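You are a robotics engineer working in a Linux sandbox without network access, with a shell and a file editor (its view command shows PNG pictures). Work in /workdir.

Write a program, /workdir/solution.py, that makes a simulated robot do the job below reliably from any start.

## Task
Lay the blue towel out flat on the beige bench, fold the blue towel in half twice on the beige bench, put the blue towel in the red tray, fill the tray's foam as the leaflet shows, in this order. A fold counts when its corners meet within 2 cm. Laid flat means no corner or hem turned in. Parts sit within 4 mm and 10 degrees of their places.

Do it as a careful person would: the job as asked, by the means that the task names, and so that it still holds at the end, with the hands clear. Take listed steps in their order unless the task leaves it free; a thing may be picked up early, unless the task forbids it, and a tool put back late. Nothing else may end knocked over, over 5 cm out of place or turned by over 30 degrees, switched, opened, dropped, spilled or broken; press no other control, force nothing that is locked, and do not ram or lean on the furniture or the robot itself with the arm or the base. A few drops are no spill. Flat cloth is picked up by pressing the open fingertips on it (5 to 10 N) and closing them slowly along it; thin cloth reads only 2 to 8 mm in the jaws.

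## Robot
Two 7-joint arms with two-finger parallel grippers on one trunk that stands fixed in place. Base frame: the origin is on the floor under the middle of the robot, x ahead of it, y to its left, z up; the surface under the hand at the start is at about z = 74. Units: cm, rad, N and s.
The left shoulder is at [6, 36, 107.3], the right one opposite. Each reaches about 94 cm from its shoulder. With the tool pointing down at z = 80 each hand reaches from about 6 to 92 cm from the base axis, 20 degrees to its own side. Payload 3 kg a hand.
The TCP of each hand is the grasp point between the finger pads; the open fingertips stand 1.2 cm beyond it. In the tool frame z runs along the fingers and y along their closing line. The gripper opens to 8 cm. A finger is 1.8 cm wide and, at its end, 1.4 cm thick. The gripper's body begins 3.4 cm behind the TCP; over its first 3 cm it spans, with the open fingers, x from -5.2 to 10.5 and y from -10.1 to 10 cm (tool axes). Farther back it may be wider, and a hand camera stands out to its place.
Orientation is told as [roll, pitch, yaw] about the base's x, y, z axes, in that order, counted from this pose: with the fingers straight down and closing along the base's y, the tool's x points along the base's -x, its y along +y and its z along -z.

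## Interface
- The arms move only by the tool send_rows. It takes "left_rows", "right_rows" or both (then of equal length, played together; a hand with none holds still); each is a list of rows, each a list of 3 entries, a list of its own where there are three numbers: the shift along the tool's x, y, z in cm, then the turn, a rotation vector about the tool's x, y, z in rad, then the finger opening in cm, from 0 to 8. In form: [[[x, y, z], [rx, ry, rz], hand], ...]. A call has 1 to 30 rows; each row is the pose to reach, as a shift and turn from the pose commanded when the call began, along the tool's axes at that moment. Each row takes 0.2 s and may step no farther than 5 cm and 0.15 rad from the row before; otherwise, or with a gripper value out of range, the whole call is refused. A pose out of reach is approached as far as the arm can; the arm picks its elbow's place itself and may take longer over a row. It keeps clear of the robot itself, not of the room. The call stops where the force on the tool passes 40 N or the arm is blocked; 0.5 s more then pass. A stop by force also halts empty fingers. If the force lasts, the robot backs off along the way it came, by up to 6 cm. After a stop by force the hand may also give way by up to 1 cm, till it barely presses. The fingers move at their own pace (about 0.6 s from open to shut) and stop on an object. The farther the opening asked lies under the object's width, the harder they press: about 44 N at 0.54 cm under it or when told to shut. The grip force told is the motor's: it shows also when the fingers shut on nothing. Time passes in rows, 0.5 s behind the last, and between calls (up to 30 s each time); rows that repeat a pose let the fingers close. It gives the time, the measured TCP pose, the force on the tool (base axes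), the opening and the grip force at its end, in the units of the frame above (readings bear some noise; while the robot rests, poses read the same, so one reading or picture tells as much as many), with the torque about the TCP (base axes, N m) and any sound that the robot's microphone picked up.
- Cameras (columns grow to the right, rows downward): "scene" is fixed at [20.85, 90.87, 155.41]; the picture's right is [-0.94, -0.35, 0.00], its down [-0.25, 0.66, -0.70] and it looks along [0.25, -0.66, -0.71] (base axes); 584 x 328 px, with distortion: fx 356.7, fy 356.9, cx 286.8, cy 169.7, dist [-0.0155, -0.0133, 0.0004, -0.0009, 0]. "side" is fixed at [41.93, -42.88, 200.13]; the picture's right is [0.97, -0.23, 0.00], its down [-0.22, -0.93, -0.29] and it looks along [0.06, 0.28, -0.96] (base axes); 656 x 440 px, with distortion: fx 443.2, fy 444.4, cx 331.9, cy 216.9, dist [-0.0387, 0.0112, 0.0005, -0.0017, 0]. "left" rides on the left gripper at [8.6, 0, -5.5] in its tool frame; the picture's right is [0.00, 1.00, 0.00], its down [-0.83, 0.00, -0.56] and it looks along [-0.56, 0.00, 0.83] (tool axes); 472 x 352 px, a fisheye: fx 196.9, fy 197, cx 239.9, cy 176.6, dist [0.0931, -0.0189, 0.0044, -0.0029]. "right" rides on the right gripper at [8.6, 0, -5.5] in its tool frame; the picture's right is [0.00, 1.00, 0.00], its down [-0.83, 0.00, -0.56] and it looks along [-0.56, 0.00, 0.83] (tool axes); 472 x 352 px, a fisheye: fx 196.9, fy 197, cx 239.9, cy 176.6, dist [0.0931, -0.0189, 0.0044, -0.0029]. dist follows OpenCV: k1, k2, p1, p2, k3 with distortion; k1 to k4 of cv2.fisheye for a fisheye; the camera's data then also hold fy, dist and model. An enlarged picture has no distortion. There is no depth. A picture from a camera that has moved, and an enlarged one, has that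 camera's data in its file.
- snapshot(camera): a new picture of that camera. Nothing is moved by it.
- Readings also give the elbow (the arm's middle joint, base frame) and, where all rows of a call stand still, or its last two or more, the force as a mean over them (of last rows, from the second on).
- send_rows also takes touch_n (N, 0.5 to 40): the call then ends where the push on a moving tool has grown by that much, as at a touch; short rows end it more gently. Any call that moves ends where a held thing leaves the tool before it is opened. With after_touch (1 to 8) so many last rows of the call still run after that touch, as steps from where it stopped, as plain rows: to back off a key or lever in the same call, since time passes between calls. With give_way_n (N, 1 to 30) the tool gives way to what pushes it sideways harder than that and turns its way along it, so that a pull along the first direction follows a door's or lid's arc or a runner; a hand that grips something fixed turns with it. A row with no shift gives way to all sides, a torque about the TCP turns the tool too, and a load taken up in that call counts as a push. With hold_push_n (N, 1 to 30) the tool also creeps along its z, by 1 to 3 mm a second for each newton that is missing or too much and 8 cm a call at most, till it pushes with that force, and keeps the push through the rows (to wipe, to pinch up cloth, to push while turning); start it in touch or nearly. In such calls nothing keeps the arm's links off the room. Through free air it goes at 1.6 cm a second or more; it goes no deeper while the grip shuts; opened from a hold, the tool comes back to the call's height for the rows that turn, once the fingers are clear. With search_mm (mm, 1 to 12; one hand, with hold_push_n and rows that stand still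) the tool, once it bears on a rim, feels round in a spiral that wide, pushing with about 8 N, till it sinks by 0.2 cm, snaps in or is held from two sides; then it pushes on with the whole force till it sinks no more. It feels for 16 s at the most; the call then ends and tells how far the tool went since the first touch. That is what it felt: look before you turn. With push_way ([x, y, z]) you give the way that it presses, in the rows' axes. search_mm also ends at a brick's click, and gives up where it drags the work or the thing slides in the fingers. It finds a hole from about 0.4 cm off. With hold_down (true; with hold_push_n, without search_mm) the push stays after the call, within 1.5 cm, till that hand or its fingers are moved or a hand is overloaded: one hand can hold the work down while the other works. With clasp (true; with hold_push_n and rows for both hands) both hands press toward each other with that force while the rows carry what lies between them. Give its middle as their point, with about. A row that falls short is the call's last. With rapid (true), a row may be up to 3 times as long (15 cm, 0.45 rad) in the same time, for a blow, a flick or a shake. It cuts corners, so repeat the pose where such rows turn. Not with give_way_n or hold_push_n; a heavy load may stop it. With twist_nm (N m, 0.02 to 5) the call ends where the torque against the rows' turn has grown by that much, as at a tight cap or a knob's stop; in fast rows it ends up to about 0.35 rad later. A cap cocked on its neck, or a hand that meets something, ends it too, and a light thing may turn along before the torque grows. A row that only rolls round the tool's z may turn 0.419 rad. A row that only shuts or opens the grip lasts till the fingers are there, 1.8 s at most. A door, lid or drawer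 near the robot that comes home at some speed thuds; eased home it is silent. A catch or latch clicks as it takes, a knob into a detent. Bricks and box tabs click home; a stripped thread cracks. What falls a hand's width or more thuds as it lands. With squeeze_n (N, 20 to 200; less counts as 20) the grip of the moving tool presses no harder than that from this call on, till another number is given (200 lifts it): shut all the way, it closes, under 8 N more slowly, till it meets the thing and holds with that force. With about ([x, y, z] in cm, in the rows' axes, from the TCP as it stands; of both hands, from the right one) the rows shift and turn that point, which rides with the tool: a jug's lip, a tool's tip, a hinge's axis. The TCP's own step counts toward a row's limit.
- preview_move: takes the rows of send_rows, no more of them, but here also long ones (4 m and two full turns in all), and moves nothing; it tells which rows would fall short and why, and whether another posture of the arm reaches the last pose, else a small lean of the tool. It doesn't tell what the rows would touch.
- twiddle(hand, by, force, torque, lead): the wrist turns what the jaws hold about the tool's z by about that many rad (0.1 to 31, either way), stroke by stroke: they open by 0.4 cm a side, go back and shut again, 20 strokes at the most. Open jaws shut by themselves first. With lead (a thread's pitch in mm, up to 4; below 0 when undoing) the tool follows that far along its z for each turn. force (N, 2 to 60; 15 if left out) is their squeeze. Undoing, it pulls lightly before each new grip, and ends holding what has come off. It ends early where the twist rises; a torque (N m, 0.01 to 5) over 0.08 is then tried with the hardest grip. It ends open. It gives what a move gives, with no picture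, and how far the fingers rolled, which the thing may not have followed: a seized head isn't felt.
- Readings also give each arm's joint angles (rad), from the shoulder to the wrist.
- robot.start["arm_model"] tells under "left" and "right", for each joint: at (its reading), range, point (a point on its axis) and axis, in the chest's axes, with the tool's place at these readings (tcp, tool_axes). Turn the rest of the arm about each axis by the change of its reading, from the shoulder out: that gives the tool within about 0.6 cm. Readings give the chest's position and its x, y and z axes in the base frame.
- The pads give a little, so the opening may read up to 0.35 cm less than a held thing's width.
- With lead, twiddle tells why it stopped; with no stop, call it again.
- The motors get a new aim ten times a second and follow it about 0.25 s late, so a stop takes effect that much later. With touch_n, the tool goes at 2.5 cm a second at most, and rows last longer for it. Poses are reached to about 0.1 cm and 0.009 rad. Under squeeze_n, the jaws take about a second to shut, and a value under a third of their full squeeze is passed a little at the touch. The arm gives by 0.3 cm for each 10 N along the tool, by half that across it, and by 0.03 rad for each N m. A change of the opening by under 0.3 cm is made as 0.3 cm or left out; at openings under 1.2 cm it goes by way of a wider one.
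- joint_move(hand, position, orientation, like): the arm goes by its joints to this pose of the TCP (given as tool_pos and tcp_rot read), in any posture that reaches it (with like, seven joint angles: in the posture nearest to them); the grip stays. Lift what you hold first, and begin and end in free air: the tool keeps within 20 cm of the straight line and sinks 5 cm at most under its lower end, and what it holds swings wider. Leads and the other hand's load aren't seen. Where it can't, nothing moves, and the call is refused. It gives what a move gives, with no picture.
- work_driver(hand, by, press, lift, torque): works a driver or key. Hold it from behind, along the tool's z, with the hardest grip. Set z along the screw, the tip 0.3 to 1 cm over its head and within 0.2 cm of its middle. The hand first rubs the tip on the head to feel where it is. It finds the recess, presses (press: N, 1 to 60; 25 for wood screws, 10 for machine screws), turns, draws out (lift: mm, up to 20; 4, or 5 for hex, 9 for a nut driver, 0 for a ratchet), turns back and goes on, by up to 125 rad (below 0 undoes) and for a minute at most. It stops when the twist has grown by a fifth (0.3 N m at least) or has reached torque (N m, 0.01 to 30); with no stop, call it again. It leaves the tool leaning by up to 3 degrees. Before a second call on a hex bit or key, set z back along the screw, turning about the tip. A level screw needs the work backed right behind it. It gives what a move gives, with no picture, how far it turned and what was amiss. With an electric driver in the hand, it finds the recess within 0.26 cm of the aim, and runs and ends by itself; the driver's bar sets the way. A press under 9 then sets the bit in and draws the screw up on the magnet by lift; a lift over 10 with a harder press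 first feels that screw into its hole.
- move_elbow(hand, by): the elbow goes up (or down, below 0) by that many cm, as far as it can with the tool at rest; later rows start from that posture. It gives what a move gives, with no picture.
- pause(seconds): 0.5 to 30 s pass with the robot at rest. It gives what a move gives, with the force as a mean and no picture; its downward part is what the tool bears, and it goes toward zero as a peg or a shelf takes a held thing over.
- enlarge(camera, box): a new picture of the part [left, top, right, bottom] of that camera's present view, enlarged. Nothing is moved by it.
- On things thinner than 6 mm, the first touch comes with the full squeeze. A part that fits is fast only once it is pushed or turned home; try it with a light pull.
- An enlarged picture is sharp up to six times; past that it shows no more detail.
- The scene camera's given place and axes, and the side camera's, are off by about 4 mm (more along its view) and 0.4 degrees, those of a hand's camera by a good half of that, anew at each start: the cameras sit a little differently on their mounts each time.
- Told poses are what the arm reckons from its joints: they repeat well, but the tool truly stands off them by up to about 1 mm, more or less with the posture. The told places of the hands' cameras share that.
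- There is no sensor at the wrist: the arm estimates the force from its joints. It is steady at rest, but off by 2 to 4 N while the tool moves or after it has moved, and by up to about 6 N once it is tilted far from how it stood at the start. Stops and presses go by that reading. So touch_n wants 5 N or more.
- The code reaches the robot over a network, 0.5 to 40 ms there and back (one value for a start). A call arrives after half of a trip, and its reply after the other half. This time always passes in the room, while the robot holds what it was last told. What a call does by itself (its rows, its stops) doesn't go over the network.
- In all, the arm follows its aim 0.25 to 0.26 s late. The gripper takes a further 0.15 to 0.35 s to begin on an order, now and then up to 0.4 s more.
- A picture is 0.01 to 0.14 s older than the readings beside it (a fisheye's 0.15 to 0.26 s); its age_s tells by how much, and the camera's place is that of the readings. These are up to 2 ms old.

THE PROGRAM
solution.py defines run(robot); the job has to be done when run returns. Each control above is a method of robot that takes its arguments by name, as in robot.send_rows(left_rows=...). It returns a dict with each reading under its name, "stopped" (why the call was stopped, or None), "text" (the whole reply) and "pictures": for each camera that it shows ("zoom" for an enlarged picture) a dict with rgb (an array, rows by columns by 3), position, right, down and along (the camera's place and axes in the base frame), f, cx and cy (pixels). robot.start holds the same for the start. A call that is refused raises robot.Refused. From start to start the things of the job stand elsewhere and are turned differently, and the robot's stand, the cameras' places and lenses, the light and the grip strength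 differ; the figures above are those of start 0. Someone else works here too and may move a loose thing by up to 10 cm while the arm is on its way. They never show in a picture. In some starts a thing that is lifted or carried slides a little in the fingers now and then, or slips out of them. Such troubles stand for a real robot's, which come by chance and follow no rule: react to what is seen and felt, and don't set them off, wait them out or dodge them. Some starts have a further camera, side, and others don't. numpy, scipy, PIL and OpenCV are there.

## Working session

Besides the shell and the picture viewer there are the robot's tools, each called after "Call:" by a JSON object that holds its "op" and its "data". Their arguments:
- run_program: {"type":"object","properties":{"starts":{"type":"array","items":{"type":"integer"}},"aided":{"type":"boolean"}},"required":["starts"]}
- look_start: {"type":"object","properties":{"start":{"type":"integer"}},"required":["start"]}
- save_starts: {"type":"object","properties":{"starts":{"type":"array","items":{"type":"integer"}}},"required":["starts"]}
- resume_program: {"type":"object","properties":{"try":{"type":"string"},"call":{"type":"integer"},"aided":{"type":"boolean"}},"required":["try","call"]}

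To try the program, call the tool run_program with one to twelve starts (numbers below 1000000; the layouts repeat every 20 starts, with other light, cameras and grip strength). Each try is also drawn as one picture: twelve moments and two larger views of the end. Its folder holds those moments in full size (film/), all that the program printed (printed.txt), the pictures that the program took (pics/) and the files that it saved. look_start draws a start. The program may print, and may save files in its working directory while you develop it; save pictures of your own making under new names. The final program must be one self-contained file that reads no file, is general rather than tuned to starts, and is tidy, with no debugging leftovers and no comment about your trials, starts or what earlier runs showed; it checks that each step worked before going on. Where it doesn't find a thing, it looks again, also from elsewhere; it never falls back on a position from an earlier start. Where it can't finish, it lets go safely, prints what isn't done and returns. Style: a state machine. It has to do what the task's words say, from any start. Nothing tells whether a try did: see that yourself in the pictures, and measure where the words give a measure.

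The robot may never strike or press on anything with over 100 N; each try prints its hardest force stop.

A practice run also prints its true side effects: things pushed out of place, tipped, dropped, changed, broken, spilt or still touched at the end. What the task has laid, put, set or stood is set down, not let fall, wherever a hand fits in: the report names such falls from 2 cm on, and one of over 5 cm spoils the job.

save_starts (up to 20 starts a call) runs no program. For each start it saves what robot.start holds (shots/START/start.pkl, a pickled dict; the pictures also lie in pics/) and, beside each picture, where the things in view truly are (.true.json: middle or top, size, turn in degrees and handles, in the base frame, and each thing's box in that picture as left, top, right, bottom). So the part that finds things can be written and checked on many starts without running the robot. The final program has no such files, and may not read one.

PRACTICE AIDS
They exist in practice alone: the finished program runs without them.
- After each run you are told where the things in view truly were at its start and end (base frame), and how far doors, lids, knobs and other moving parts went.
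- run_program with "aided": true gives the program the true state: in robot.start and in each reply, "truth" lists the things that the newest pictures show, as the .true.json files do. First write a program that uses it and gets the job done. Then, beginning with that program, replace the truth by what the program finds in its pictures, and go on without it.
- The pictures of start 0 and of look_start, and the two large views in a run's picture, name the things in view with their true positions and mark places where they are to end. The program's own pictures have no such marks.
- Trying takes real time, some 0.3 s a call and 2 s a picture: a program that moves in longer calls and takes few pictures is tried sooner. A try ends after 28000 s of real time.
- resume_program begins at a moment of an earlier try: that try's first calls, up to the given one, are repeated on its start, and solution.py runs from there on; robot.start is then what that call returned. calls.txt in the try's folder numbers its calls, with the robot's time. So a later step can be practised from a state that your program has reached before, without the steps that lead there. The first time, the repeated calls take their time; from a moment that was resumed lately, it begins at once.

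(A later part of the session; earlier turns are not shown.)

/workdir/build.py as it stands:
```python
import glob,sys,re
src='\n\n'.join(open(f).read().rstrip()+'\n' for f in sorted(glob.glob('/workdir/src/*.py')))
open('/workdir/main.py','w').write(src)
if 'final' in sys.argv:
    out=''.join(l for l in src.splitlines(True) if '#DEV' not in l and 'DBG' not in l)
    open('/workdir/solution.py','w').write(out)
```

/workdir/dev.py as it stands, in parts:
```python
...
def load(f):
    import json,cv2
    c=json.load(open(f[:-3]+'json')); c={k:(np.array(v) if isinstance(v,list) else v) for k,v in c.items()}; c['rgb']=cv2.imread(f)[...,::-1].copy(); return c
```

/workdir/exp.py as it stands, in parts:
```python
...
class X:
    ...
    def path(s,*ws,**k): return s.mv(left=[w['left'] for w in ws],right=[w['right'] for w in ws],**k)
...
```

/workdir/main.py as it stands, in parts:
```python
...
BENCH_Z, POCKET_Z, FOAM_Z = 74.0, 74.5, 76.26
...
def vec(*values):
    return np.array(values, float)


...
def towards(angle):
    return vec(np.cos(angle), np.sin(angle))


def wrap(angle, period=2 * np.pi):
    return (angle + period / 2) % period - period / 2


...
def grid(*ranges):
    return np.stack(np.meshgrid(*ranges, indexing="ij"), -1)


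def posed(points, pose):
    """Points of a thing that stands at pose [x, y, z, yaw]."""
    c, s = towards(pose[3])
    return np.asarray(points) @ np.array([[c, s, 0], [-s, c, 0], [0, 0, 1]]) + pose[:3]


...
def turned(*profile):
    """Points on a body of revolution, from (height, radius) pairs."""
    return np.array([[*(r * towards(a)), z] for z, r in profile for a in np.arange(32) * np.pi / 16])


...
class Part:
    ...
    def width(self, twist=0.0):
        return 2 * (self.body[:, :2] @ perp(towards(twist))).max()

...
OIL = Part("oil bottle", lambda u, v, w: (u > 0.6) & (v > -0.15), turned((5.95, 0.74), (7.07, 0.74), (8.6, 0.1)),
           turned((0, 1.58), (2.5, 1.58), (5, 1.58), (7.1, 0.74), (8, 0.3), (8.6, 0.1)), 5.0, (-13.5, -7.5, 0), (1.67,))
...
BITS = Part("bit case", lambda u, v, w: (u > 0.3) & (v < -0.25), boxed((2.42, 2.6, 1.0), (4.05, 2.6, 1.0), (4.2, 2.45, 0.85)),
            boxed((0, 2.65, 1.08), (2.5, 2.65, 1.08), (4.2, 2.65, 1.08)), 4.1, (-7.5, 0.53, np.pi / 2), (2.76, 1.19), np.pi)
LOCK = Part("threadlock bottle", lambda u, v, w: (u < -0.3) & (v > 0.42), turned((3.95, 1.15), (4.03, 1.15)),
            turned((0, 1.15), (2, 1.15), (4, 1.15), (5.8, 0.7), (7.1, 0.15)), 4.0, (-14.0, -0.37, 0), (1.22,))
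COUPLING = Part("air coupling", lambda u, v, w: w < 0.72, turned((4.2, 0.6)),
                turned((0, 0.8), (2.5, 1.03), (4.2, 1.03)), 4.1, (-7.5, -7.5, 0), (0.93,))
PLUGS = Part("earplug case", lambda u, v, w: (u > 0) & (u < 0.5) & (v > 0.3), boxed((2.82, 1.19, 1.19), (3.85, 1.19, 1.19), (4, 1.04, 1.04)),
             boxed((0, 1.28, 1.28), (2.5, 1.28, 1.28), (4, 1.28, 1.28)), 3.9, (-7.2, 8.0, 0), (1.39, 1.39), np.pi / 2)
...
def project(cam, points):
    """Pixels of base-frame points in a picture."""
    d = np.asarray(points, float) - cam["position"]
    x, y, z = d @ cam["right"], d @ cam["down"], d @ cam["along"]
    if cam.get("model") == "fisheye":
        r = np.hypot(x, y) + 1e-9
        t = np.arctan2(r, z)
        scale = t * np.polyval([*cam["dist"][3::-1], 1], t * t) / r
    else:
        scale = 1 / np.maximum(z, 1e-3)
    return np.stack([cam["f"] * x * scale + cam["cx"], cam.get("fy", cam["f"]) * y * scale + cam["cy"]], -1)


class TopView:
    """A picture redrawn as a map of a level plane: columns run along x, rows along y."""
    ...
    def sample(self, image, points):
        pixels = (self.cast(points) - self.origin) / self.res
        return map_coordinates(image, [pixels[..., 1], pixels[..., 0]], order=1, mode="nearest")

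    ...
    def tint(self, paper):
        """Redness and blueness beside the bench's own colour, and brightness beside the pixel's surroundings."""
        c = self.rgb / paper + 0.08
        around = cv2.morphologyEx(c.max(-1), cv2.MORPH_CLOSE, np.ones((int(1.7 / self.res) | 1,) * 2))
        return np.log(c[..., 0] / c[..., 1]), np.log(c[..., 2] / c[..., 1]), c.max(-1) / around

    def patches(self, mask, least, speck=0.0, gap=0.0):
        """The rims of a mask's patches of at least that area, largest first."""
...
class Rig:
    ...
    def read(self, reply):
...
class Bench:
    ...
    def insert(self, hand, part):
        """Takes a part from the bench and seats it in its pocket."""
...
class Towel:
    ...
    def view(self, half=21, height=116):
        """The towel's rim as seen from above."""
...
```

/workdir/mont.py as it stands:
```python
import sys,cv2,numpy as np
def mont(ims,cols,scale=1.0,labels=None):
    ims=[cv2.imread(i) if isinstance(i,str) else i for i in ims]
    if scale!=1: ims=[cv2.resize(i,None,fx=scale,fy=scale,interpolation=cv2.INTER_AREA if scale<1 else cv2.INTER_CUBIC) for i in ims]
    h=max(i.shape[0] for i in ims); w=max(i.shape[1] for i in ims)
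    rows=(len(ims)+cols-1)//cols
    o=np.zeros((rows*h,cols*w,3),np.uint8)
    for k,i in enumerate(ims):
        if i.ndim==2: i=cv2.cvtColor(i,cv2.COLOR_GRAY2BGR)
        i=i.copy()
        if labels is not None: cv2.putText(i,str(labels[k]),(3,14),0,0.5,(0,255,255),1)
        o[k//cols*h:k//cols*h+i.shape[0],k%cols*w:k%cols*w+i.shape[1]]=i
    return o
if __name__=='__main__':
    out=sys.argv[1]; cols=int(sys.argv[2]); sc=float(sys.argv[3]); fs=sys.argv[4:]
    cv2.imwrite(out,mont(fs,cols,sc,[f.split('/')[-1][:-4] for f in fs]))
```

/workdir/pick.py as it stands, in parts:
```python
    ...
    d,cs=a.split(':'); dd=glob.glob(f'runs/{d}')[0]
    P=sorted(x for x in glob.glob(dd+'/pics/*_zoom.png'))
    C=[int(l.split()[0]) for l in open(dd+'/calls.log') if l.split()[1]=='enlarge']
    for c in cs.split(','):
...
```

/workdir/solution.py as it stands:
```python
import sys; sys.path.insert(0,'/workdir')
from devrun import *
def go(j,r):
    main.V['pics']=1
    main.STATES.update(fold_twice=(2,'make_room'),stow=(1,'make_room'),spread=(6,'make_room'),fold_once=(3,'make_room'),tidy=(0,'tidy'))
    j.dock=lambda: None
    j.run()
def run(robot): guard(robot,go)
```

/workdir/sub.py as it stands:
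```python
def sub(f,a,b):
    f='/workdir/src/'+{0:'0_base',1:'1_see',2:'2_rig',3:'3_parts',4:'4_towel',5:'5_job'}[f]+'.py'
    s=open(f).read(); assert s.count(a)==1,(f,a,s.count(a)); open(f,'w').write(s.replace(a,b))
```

View /workdir/tmp/a.png

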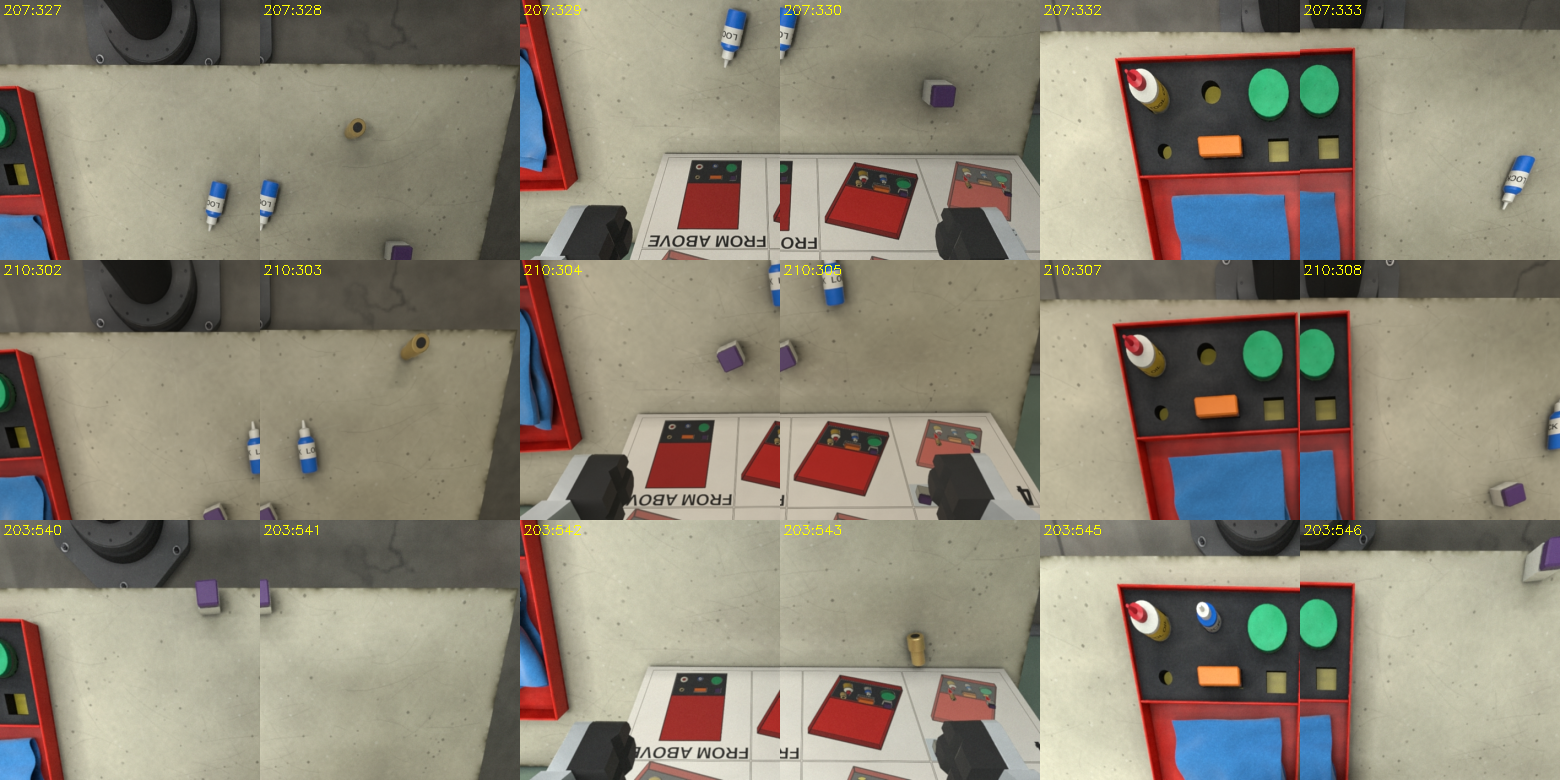

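```bash
cd /workdir; cat sub.py; cat > /tmp/v.py <<'E'
import sys; sys.path.insert(0,'/workdir')
import glob,cv2,numpy as np,re,pickle
from main import *
from dev import load
from mont import mont
def pic(run,call):
    dd='runs/'+run; P=sorted(glob.glob(dd+'/pics/*_zoom.png')); C=[int(l.split()[0]) for l in open(dd+'/calls.log') if l.split()[1]=='enlarge']
    return load(P[C.index(call)])
def state(run):
    f=max(glob.glob('runs/%s/state*.pkl'%run),key=lambda f:int(re.findall(r'\d+',f)[-1])); return pickle.load(open(f,'rb'))
def at(cam,px,py,z=75):
    H,W=cam['rgb'].shape[:2]; d=cam['along']+cam['right']*(px*W-cam['cx'])/cam['f']+cam['down']*(py*H-cam['cy'])/cam['f']; return cam['position']+d*(z-cam['position'][2])/d[2]
CASES=[('069_start207',327,(.83,.78),LOCK),('069_start210',303,(.18,.72),LOCK),('069_start203',543,(.53,.49),COUPLING),('069_start208',508,(.35,.62),BITS),('069_start208',482,(.14,.79),BITS),('069_start209',270,(.24,.92),PLUGS)]
if __name__=='__main__':
  ims=[]
  for run,c,p,part in CASES:
    cam=pic(run,c); S=state(run); q=at(cam,*p); v=TopView(cam,q,5,75.5,0.04); u,vv,w=v.tint(S['bench']['paper']['left'])
    g=lambda a,lo,hi: np.dstack([np.clip((a-lo)/(hi-lo)*255,0,255)]*3).astype(np.uint8)
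    ims+= [v.rgb[...,::-1].astype(np.uint8),g(u,-.4,.4),g(vv,-.4,.4),g(np.hypot(u,vv),0,.25)]
    print(q)
  cv2.imwrite('tmp/a.png',mont([ims[i+4*k] for i in range(4) for k in range(6)],6))
E
cp /tmp/v.py t_fall.py; python t_fall.py
```

```text
def sub(f,a,b):
    f='/workdir/src/'+{0:'0_base',1:'1_see',2:'2_rig',3:'3_parts',4:'4_towel',5:'5_job'}[f]+'.py'
    s=open(f).read(); assert s.count(a)==1,(f,a,s.count(a)); open(f,'w').write(s.replace(a,b))
[52.68 24.8  75.  ]
[49.84 30.48 75.  ]
[74.66 52.76 75.  ]Traceback (most recent call last):
  File "/workdir/t_fall.py", line 17, in <module>
    cam=pic(run,c); S=state(run); q=at(cam,*p); v=TopView(cam,q,5,75.5,0.04); u,vv,w=v.tint(S['bench']['paper']['left'])
  File "/workdir/t_fall.py", line 8, in pic
    return load(P[C.index(call)])
                  ~~~~~~~^^^^^^
ValueError: 508 is not in list
```

View /workdir/tmp/a.png

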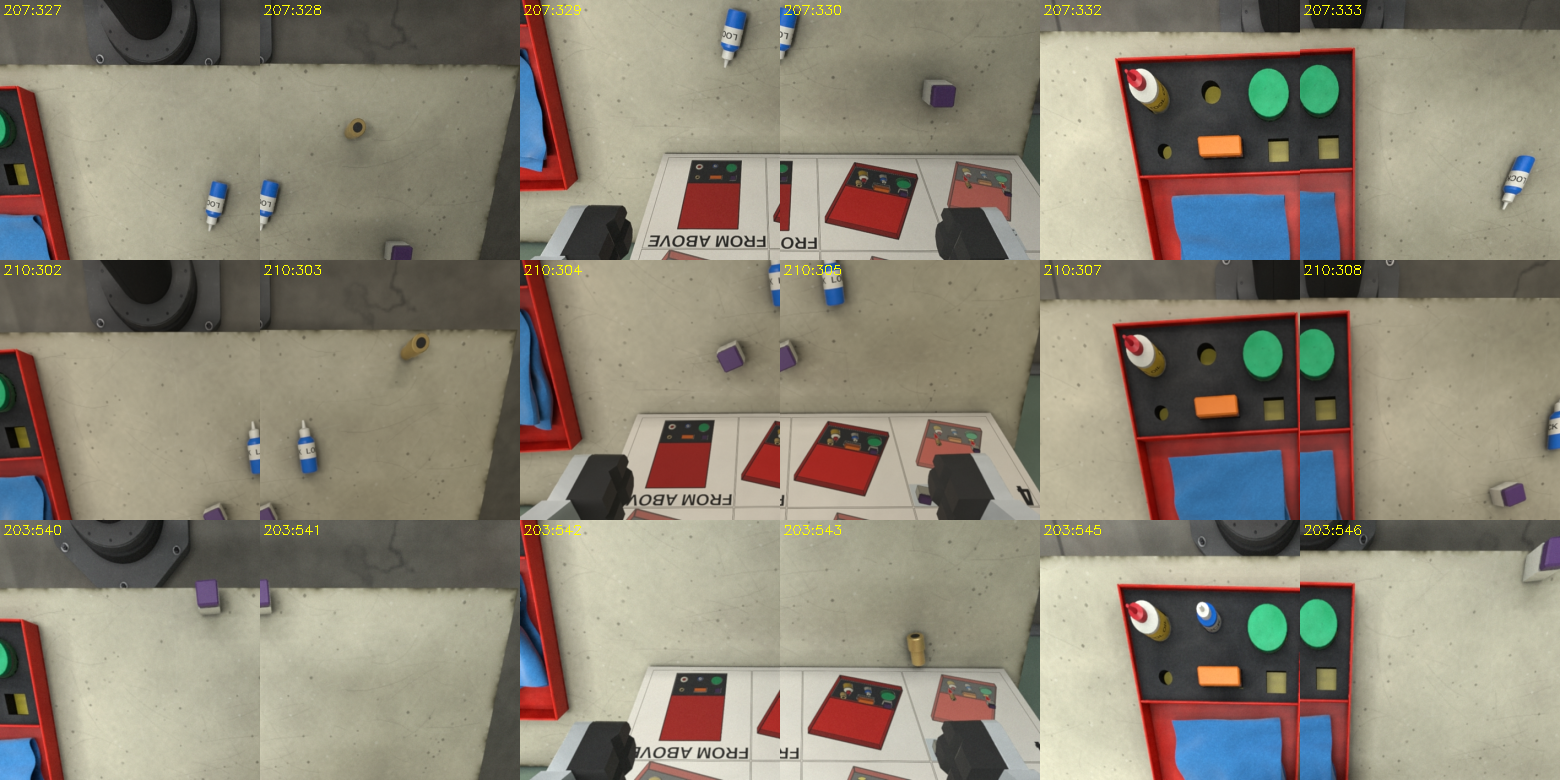

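```bash
cd /workdir; sed -i 's/return load(P\[C.index(call)\])/return load(P[min(range(len(C)),key=lambda i:abs(C[i]-call))])/' t_fall.py; python t_fall.py
```

```text
[52.68 24.8  75.  ]
[49.84 30.48 75.  ]
[74.66 52.76 75.  ]
[42.29  8.94 75.  ]
[42.92  8.25 75.  ]
[57.64 32.93 75.  ]
```

View /workdir/tmp/a.png

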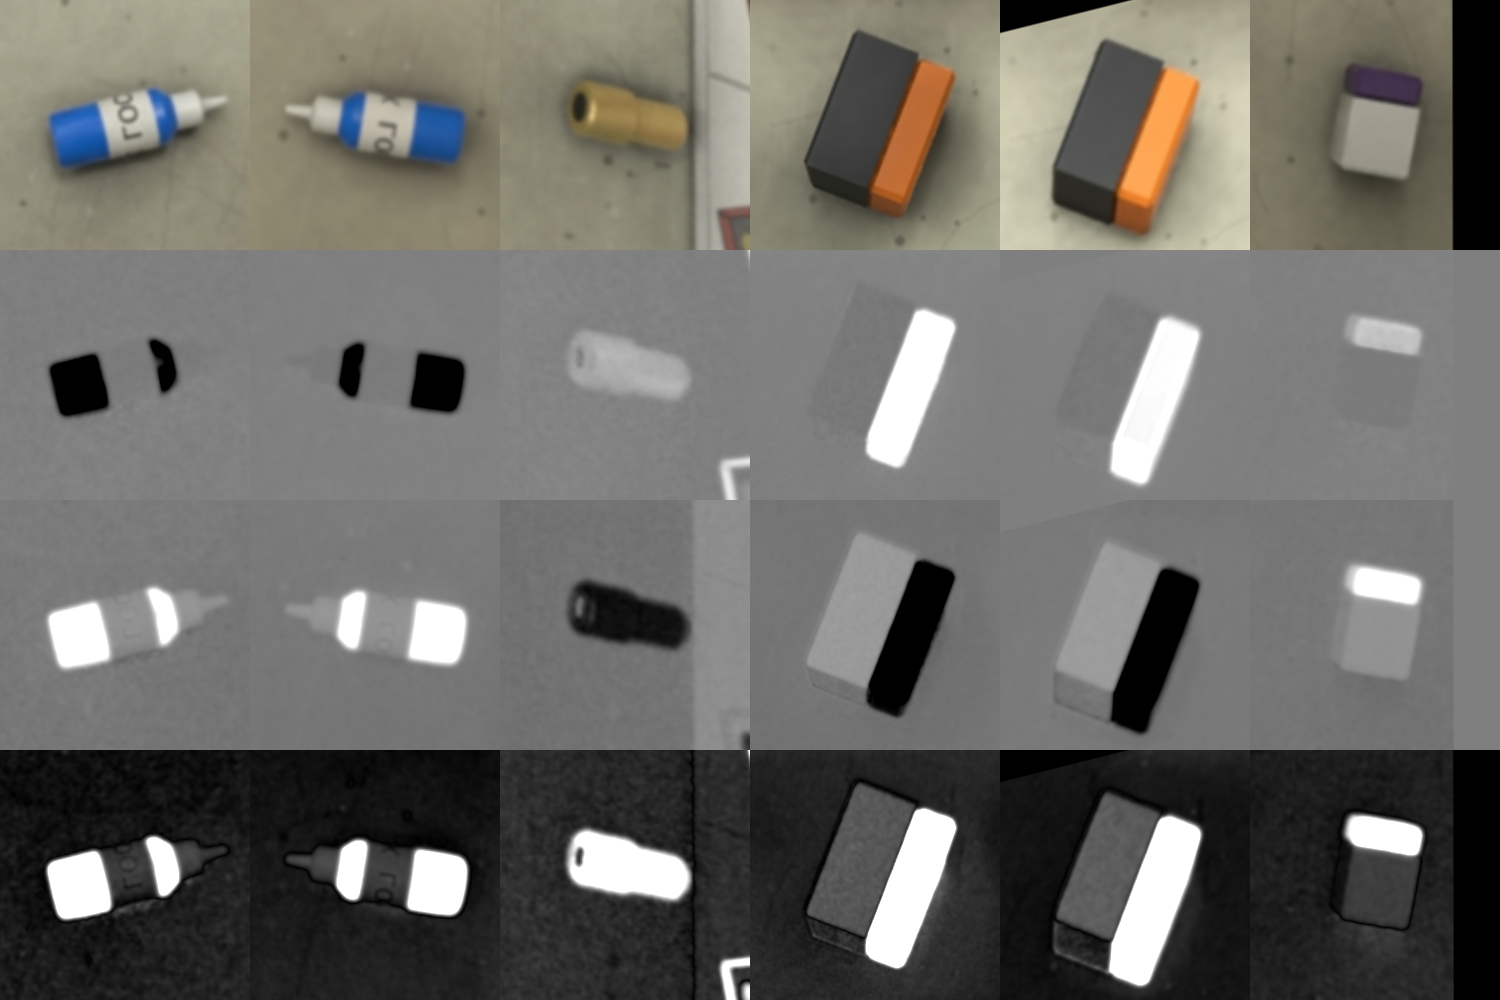

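```bash
cd /workdir; cp -r src tmp/src_071; cat > /tmp/e.py <<'E'
import sys; sys.path.insert(0,'/workdir')
from sub import sub
sub(0,"import least_squares","import least_squares, minimize")
sub(0,"turned((0, 0.8), (2.5, 1.03), (4.2, 1.03))","turned((0, 0.8), (2.1, 0.8), (2.3, 1.03), (4.2, 1.03))")
sub(0,"turned((0, 1.15), (2, 1.15), (4, 1.15), (5.8, 0.7), (7.1, 0.15))","turned((0, 1.15), (2, 1.15), (4.3, 1.15), (4.9, 0.7), (6, 0.62), (7.1, 0.15))")
sub(0,'''        return self.body[:, 2].max()
''','''        return self.body[:, 2].max()

    @property
    def fallen(self):
        """Its points when it lies on its side with its top ahead."""
        return self.body[:, [2, 0, 1]] + vec(0, 0, self.width() / 2)
''')
sub(1,'''def rises(view''','''# the colour of a fallen part and the stretches of its length that have it
PAINT = {part: (part.colour, [(part.marker[:, 2].min(), part.height)]) for part in (OIL, BITS, PLUGS)}
PAINT[LOCK] = LOCK.colour, [(0, 2.1), (4.05, 4.9)]
PAINT[COUPLING] = lambda u, v, w: (u > 0.04) & (u < 0.35) & (v < -0.15), [(0, 4.2)]


def rises(view''')
sub(1,'''def pocket_distance(''','''def fallen_pattern(part):
    """Points on a fallen part's painted stretches, on the rest of its upper side, and just round it."""
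    heights, radius = np.unique(part.body[:, 2]), part.width() / 2
    along, across = grid(np.arange(0.15, part.height, 0.2), np.linspace(-0.85, 0.85, 5)).reshape(-1, 2).T
    half = np.interp(along, heights, [part.body[part.body[:, 2] == z, 0].max() for z in heights])
    top = np.c_[along, across * half, radius + (radius + 0 * half if part.period else half * np.sqrt(1 - across ** 2))]
    painted = np.any([(low < along) & (along < high) for low, high in PAINT[part][1]], 0)
    ends, sides = (along < 0.2) | (along == along.max()), np.abs(across) > 0.8
    ring = np.r_[top[ends] + np.outer(np.sign(along[ends] - 1), [0.4, 0, 0]), top[sides] * [1, 1 / 0.85, 1] + np.outer(across[sides], [0, 0.25, 0])]
    return top[painted], top[~painted], ring


def find_fallen(view, paper, hidden, part):
    """The pose of the foot of a part that lies on its side, and how well it fits the view (1 at best)."""
    tint, (paint, rest, ring) = view.tint(paper), fallen_pattern(part)
    coloured = PAINT[part][0](*tint) & ~hidden
    plain = np.clip((np.abs(tint[1] + 0.02) - 0.035) / 0.04, 0, 1) * ~coloured
    colour, other = (cv2.GaussianBlur(shade.astype(np.float32), (0, 0), 0.12 / view.res) for shade in (coloured, plain))

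    def misfit(p):
        def mean(shade, points):
            return view.sample(shade, posed(points, vec(p[0], p[1], BENCH_Z, p[2]))).mean()

        return mean(colour, ring) - mean(colour, paint) * (0.6 + 0.4 * mean(other, rest) - mean(colour, rest) if len(rest) else 1)

    guesses = []
    for rim in view.patches(coloured, 1.5, speck=0.25)[:3]:
        middle = view.eye[:2] + (rim.mean(0) - view.eye[:2]) * (view.eye[2] - BENCH_Z - part.width()) / (view.eye[2] - view.z)
        guesses += [vec(*(middle - towards(yaw) * np.mean(PAINT[part][1][0])), yaw) for yaw in np.arange(24) * np.pi / 12]
    fits = [minimize(misfit, p, method="Nelder-Mead", options={"initial_simplex": p + np.diag([0, 0.3, 0.3, 0.1])[:, 1:], "maxfev": 90})
            for p in sorted(guesses, key=misfit)[:6]]
    best = min(fits, key=lambda fit: fit.fun, default=None)
    return (vec(best.x[0], best.x[1], BENCH_Z, wrap(best.x[2])), -best.fun) if best else (None, 0.0)


def pocket_distance(''')
E
python /tmp/e.py; python build.py; cat > t_fall2.py <<'E'
from t_fall import *
import time
for run,c,p,part in CASES:
    cam=pic(run,c); S=state(run); q=at(cam,*p); v=TopView(cam,q,9,77,0.07); t=time.time()
    print(run,part.name,[(p.name[:3],np.round(r[0],2),round(r[1],2)) for p in PAINT for r in [find_fallen(v,S['bench']['paper']['left'],~v.seen,p)] if r[1]>0.2],'%.1f'%(time.time()-t))
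# upright parts in close looks
for run in ('069_start200','069_start201','069_start204'):
    S=state(run); L=open('runs/%s/calls.log'%run).read().split('\n')
    for i,l in enumerate(L):
        if 'enlarge camera=left' in l and 'touch_n=8' in ''.join(L[i+2:i+3]):
            cam=pic(run,i+1); q=at(cam,.5,.5); v=TopView(cam,q,10,77,0.05)
            print(run,i,[(p.name[:3],round(r[1],2)) for p in PAINT for r in [find_fallen(v,S['bench']['paper']['left'],~v.seen,p)] if r[1]>0.2])
E
python t_fall2.py
```

```text
069_start207 threadlock bottle [('thr', array([49.85, 25.47, 74.  , -0.24]), 0.67)] 0.2
069_start210 threadlock bottle [('thr', array([53.28, 30.93, 74.  , -2.98]), 0.68)] 0.2
069_start203 air coupling [('oil', array([77.45, 51.25, 74.  , -0.36]), 0.53), ('air', array([76.99, 52.99, 74.  , -2.9 ]), 0.78)] 0.3
069_start208 bit case [('oil', array([43.26,  9.77, 74.  , -1.73]), 0.41), ('bit', array([40.58,  8.19, 74.  ,  0.37]), 0.73), ('thr', array([46.96, -2.21, 74.  ,  0.49]), 0.38)] 0.5
069_start208 bit case [('bit', array([41.01,  7.91, 74.  ,  0.37]), 0.74)] 0.2
069_start209 earplug case [('ear', array([57.35, 34.67, 74.  , -1.43]), 0.8)] 0.2
069_start200 15 [('bit', 0.33)]
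069_start200 516 [('oil', 0.52), ('ear', 0.44), ('thr', 0.21), ('air', 0.48)]
069_start200 528 []
069_start200 540 [('bit', 0.27)]
069_start200 552 [('ear', 0.45), ('thr', 0.22)]
069_start200 564 [('air', 0.48)]
069_start200 576 [('ear', 0.49)]
069_start201 15 [('oil', 0.51), ('ear', 0.46), ('thr', 0.23), ('air', 0.51)]
069_start201 25 [('thr', 0.23), ('air', 0.49)]
069_start201 36 [('ear', 0.5)]
069_start201 213 [('oil', 0.51), ('air', 0.5)]
069_start201 225 []
069_start201 238 [('bit', 0.25), ('ear', 0.44)]
069_start201 250 [('thr', 0.22)]
069_start201 262 [('ear', 0.46), ('air', 0.55)]
069_start201 276 [('ear', 0.48)]
069_start204 15 [('bit', 0.3), ('ear', 0.49)]
069_start204 30 []
069_start204 207 [('oil', 0.51), ('air', 0.5)]
069_start204 220 [('bit', 0.35), ('thr', 0.21)]
069_start204 232 [('bit', 0.28), ('air', 0.73)]
069_start204 244 [('thr', 0.23), ('air', 0.56)]
069_start204 256 [('air', 0.58)]
069_start204 269 [('ear', 0.49)]
```

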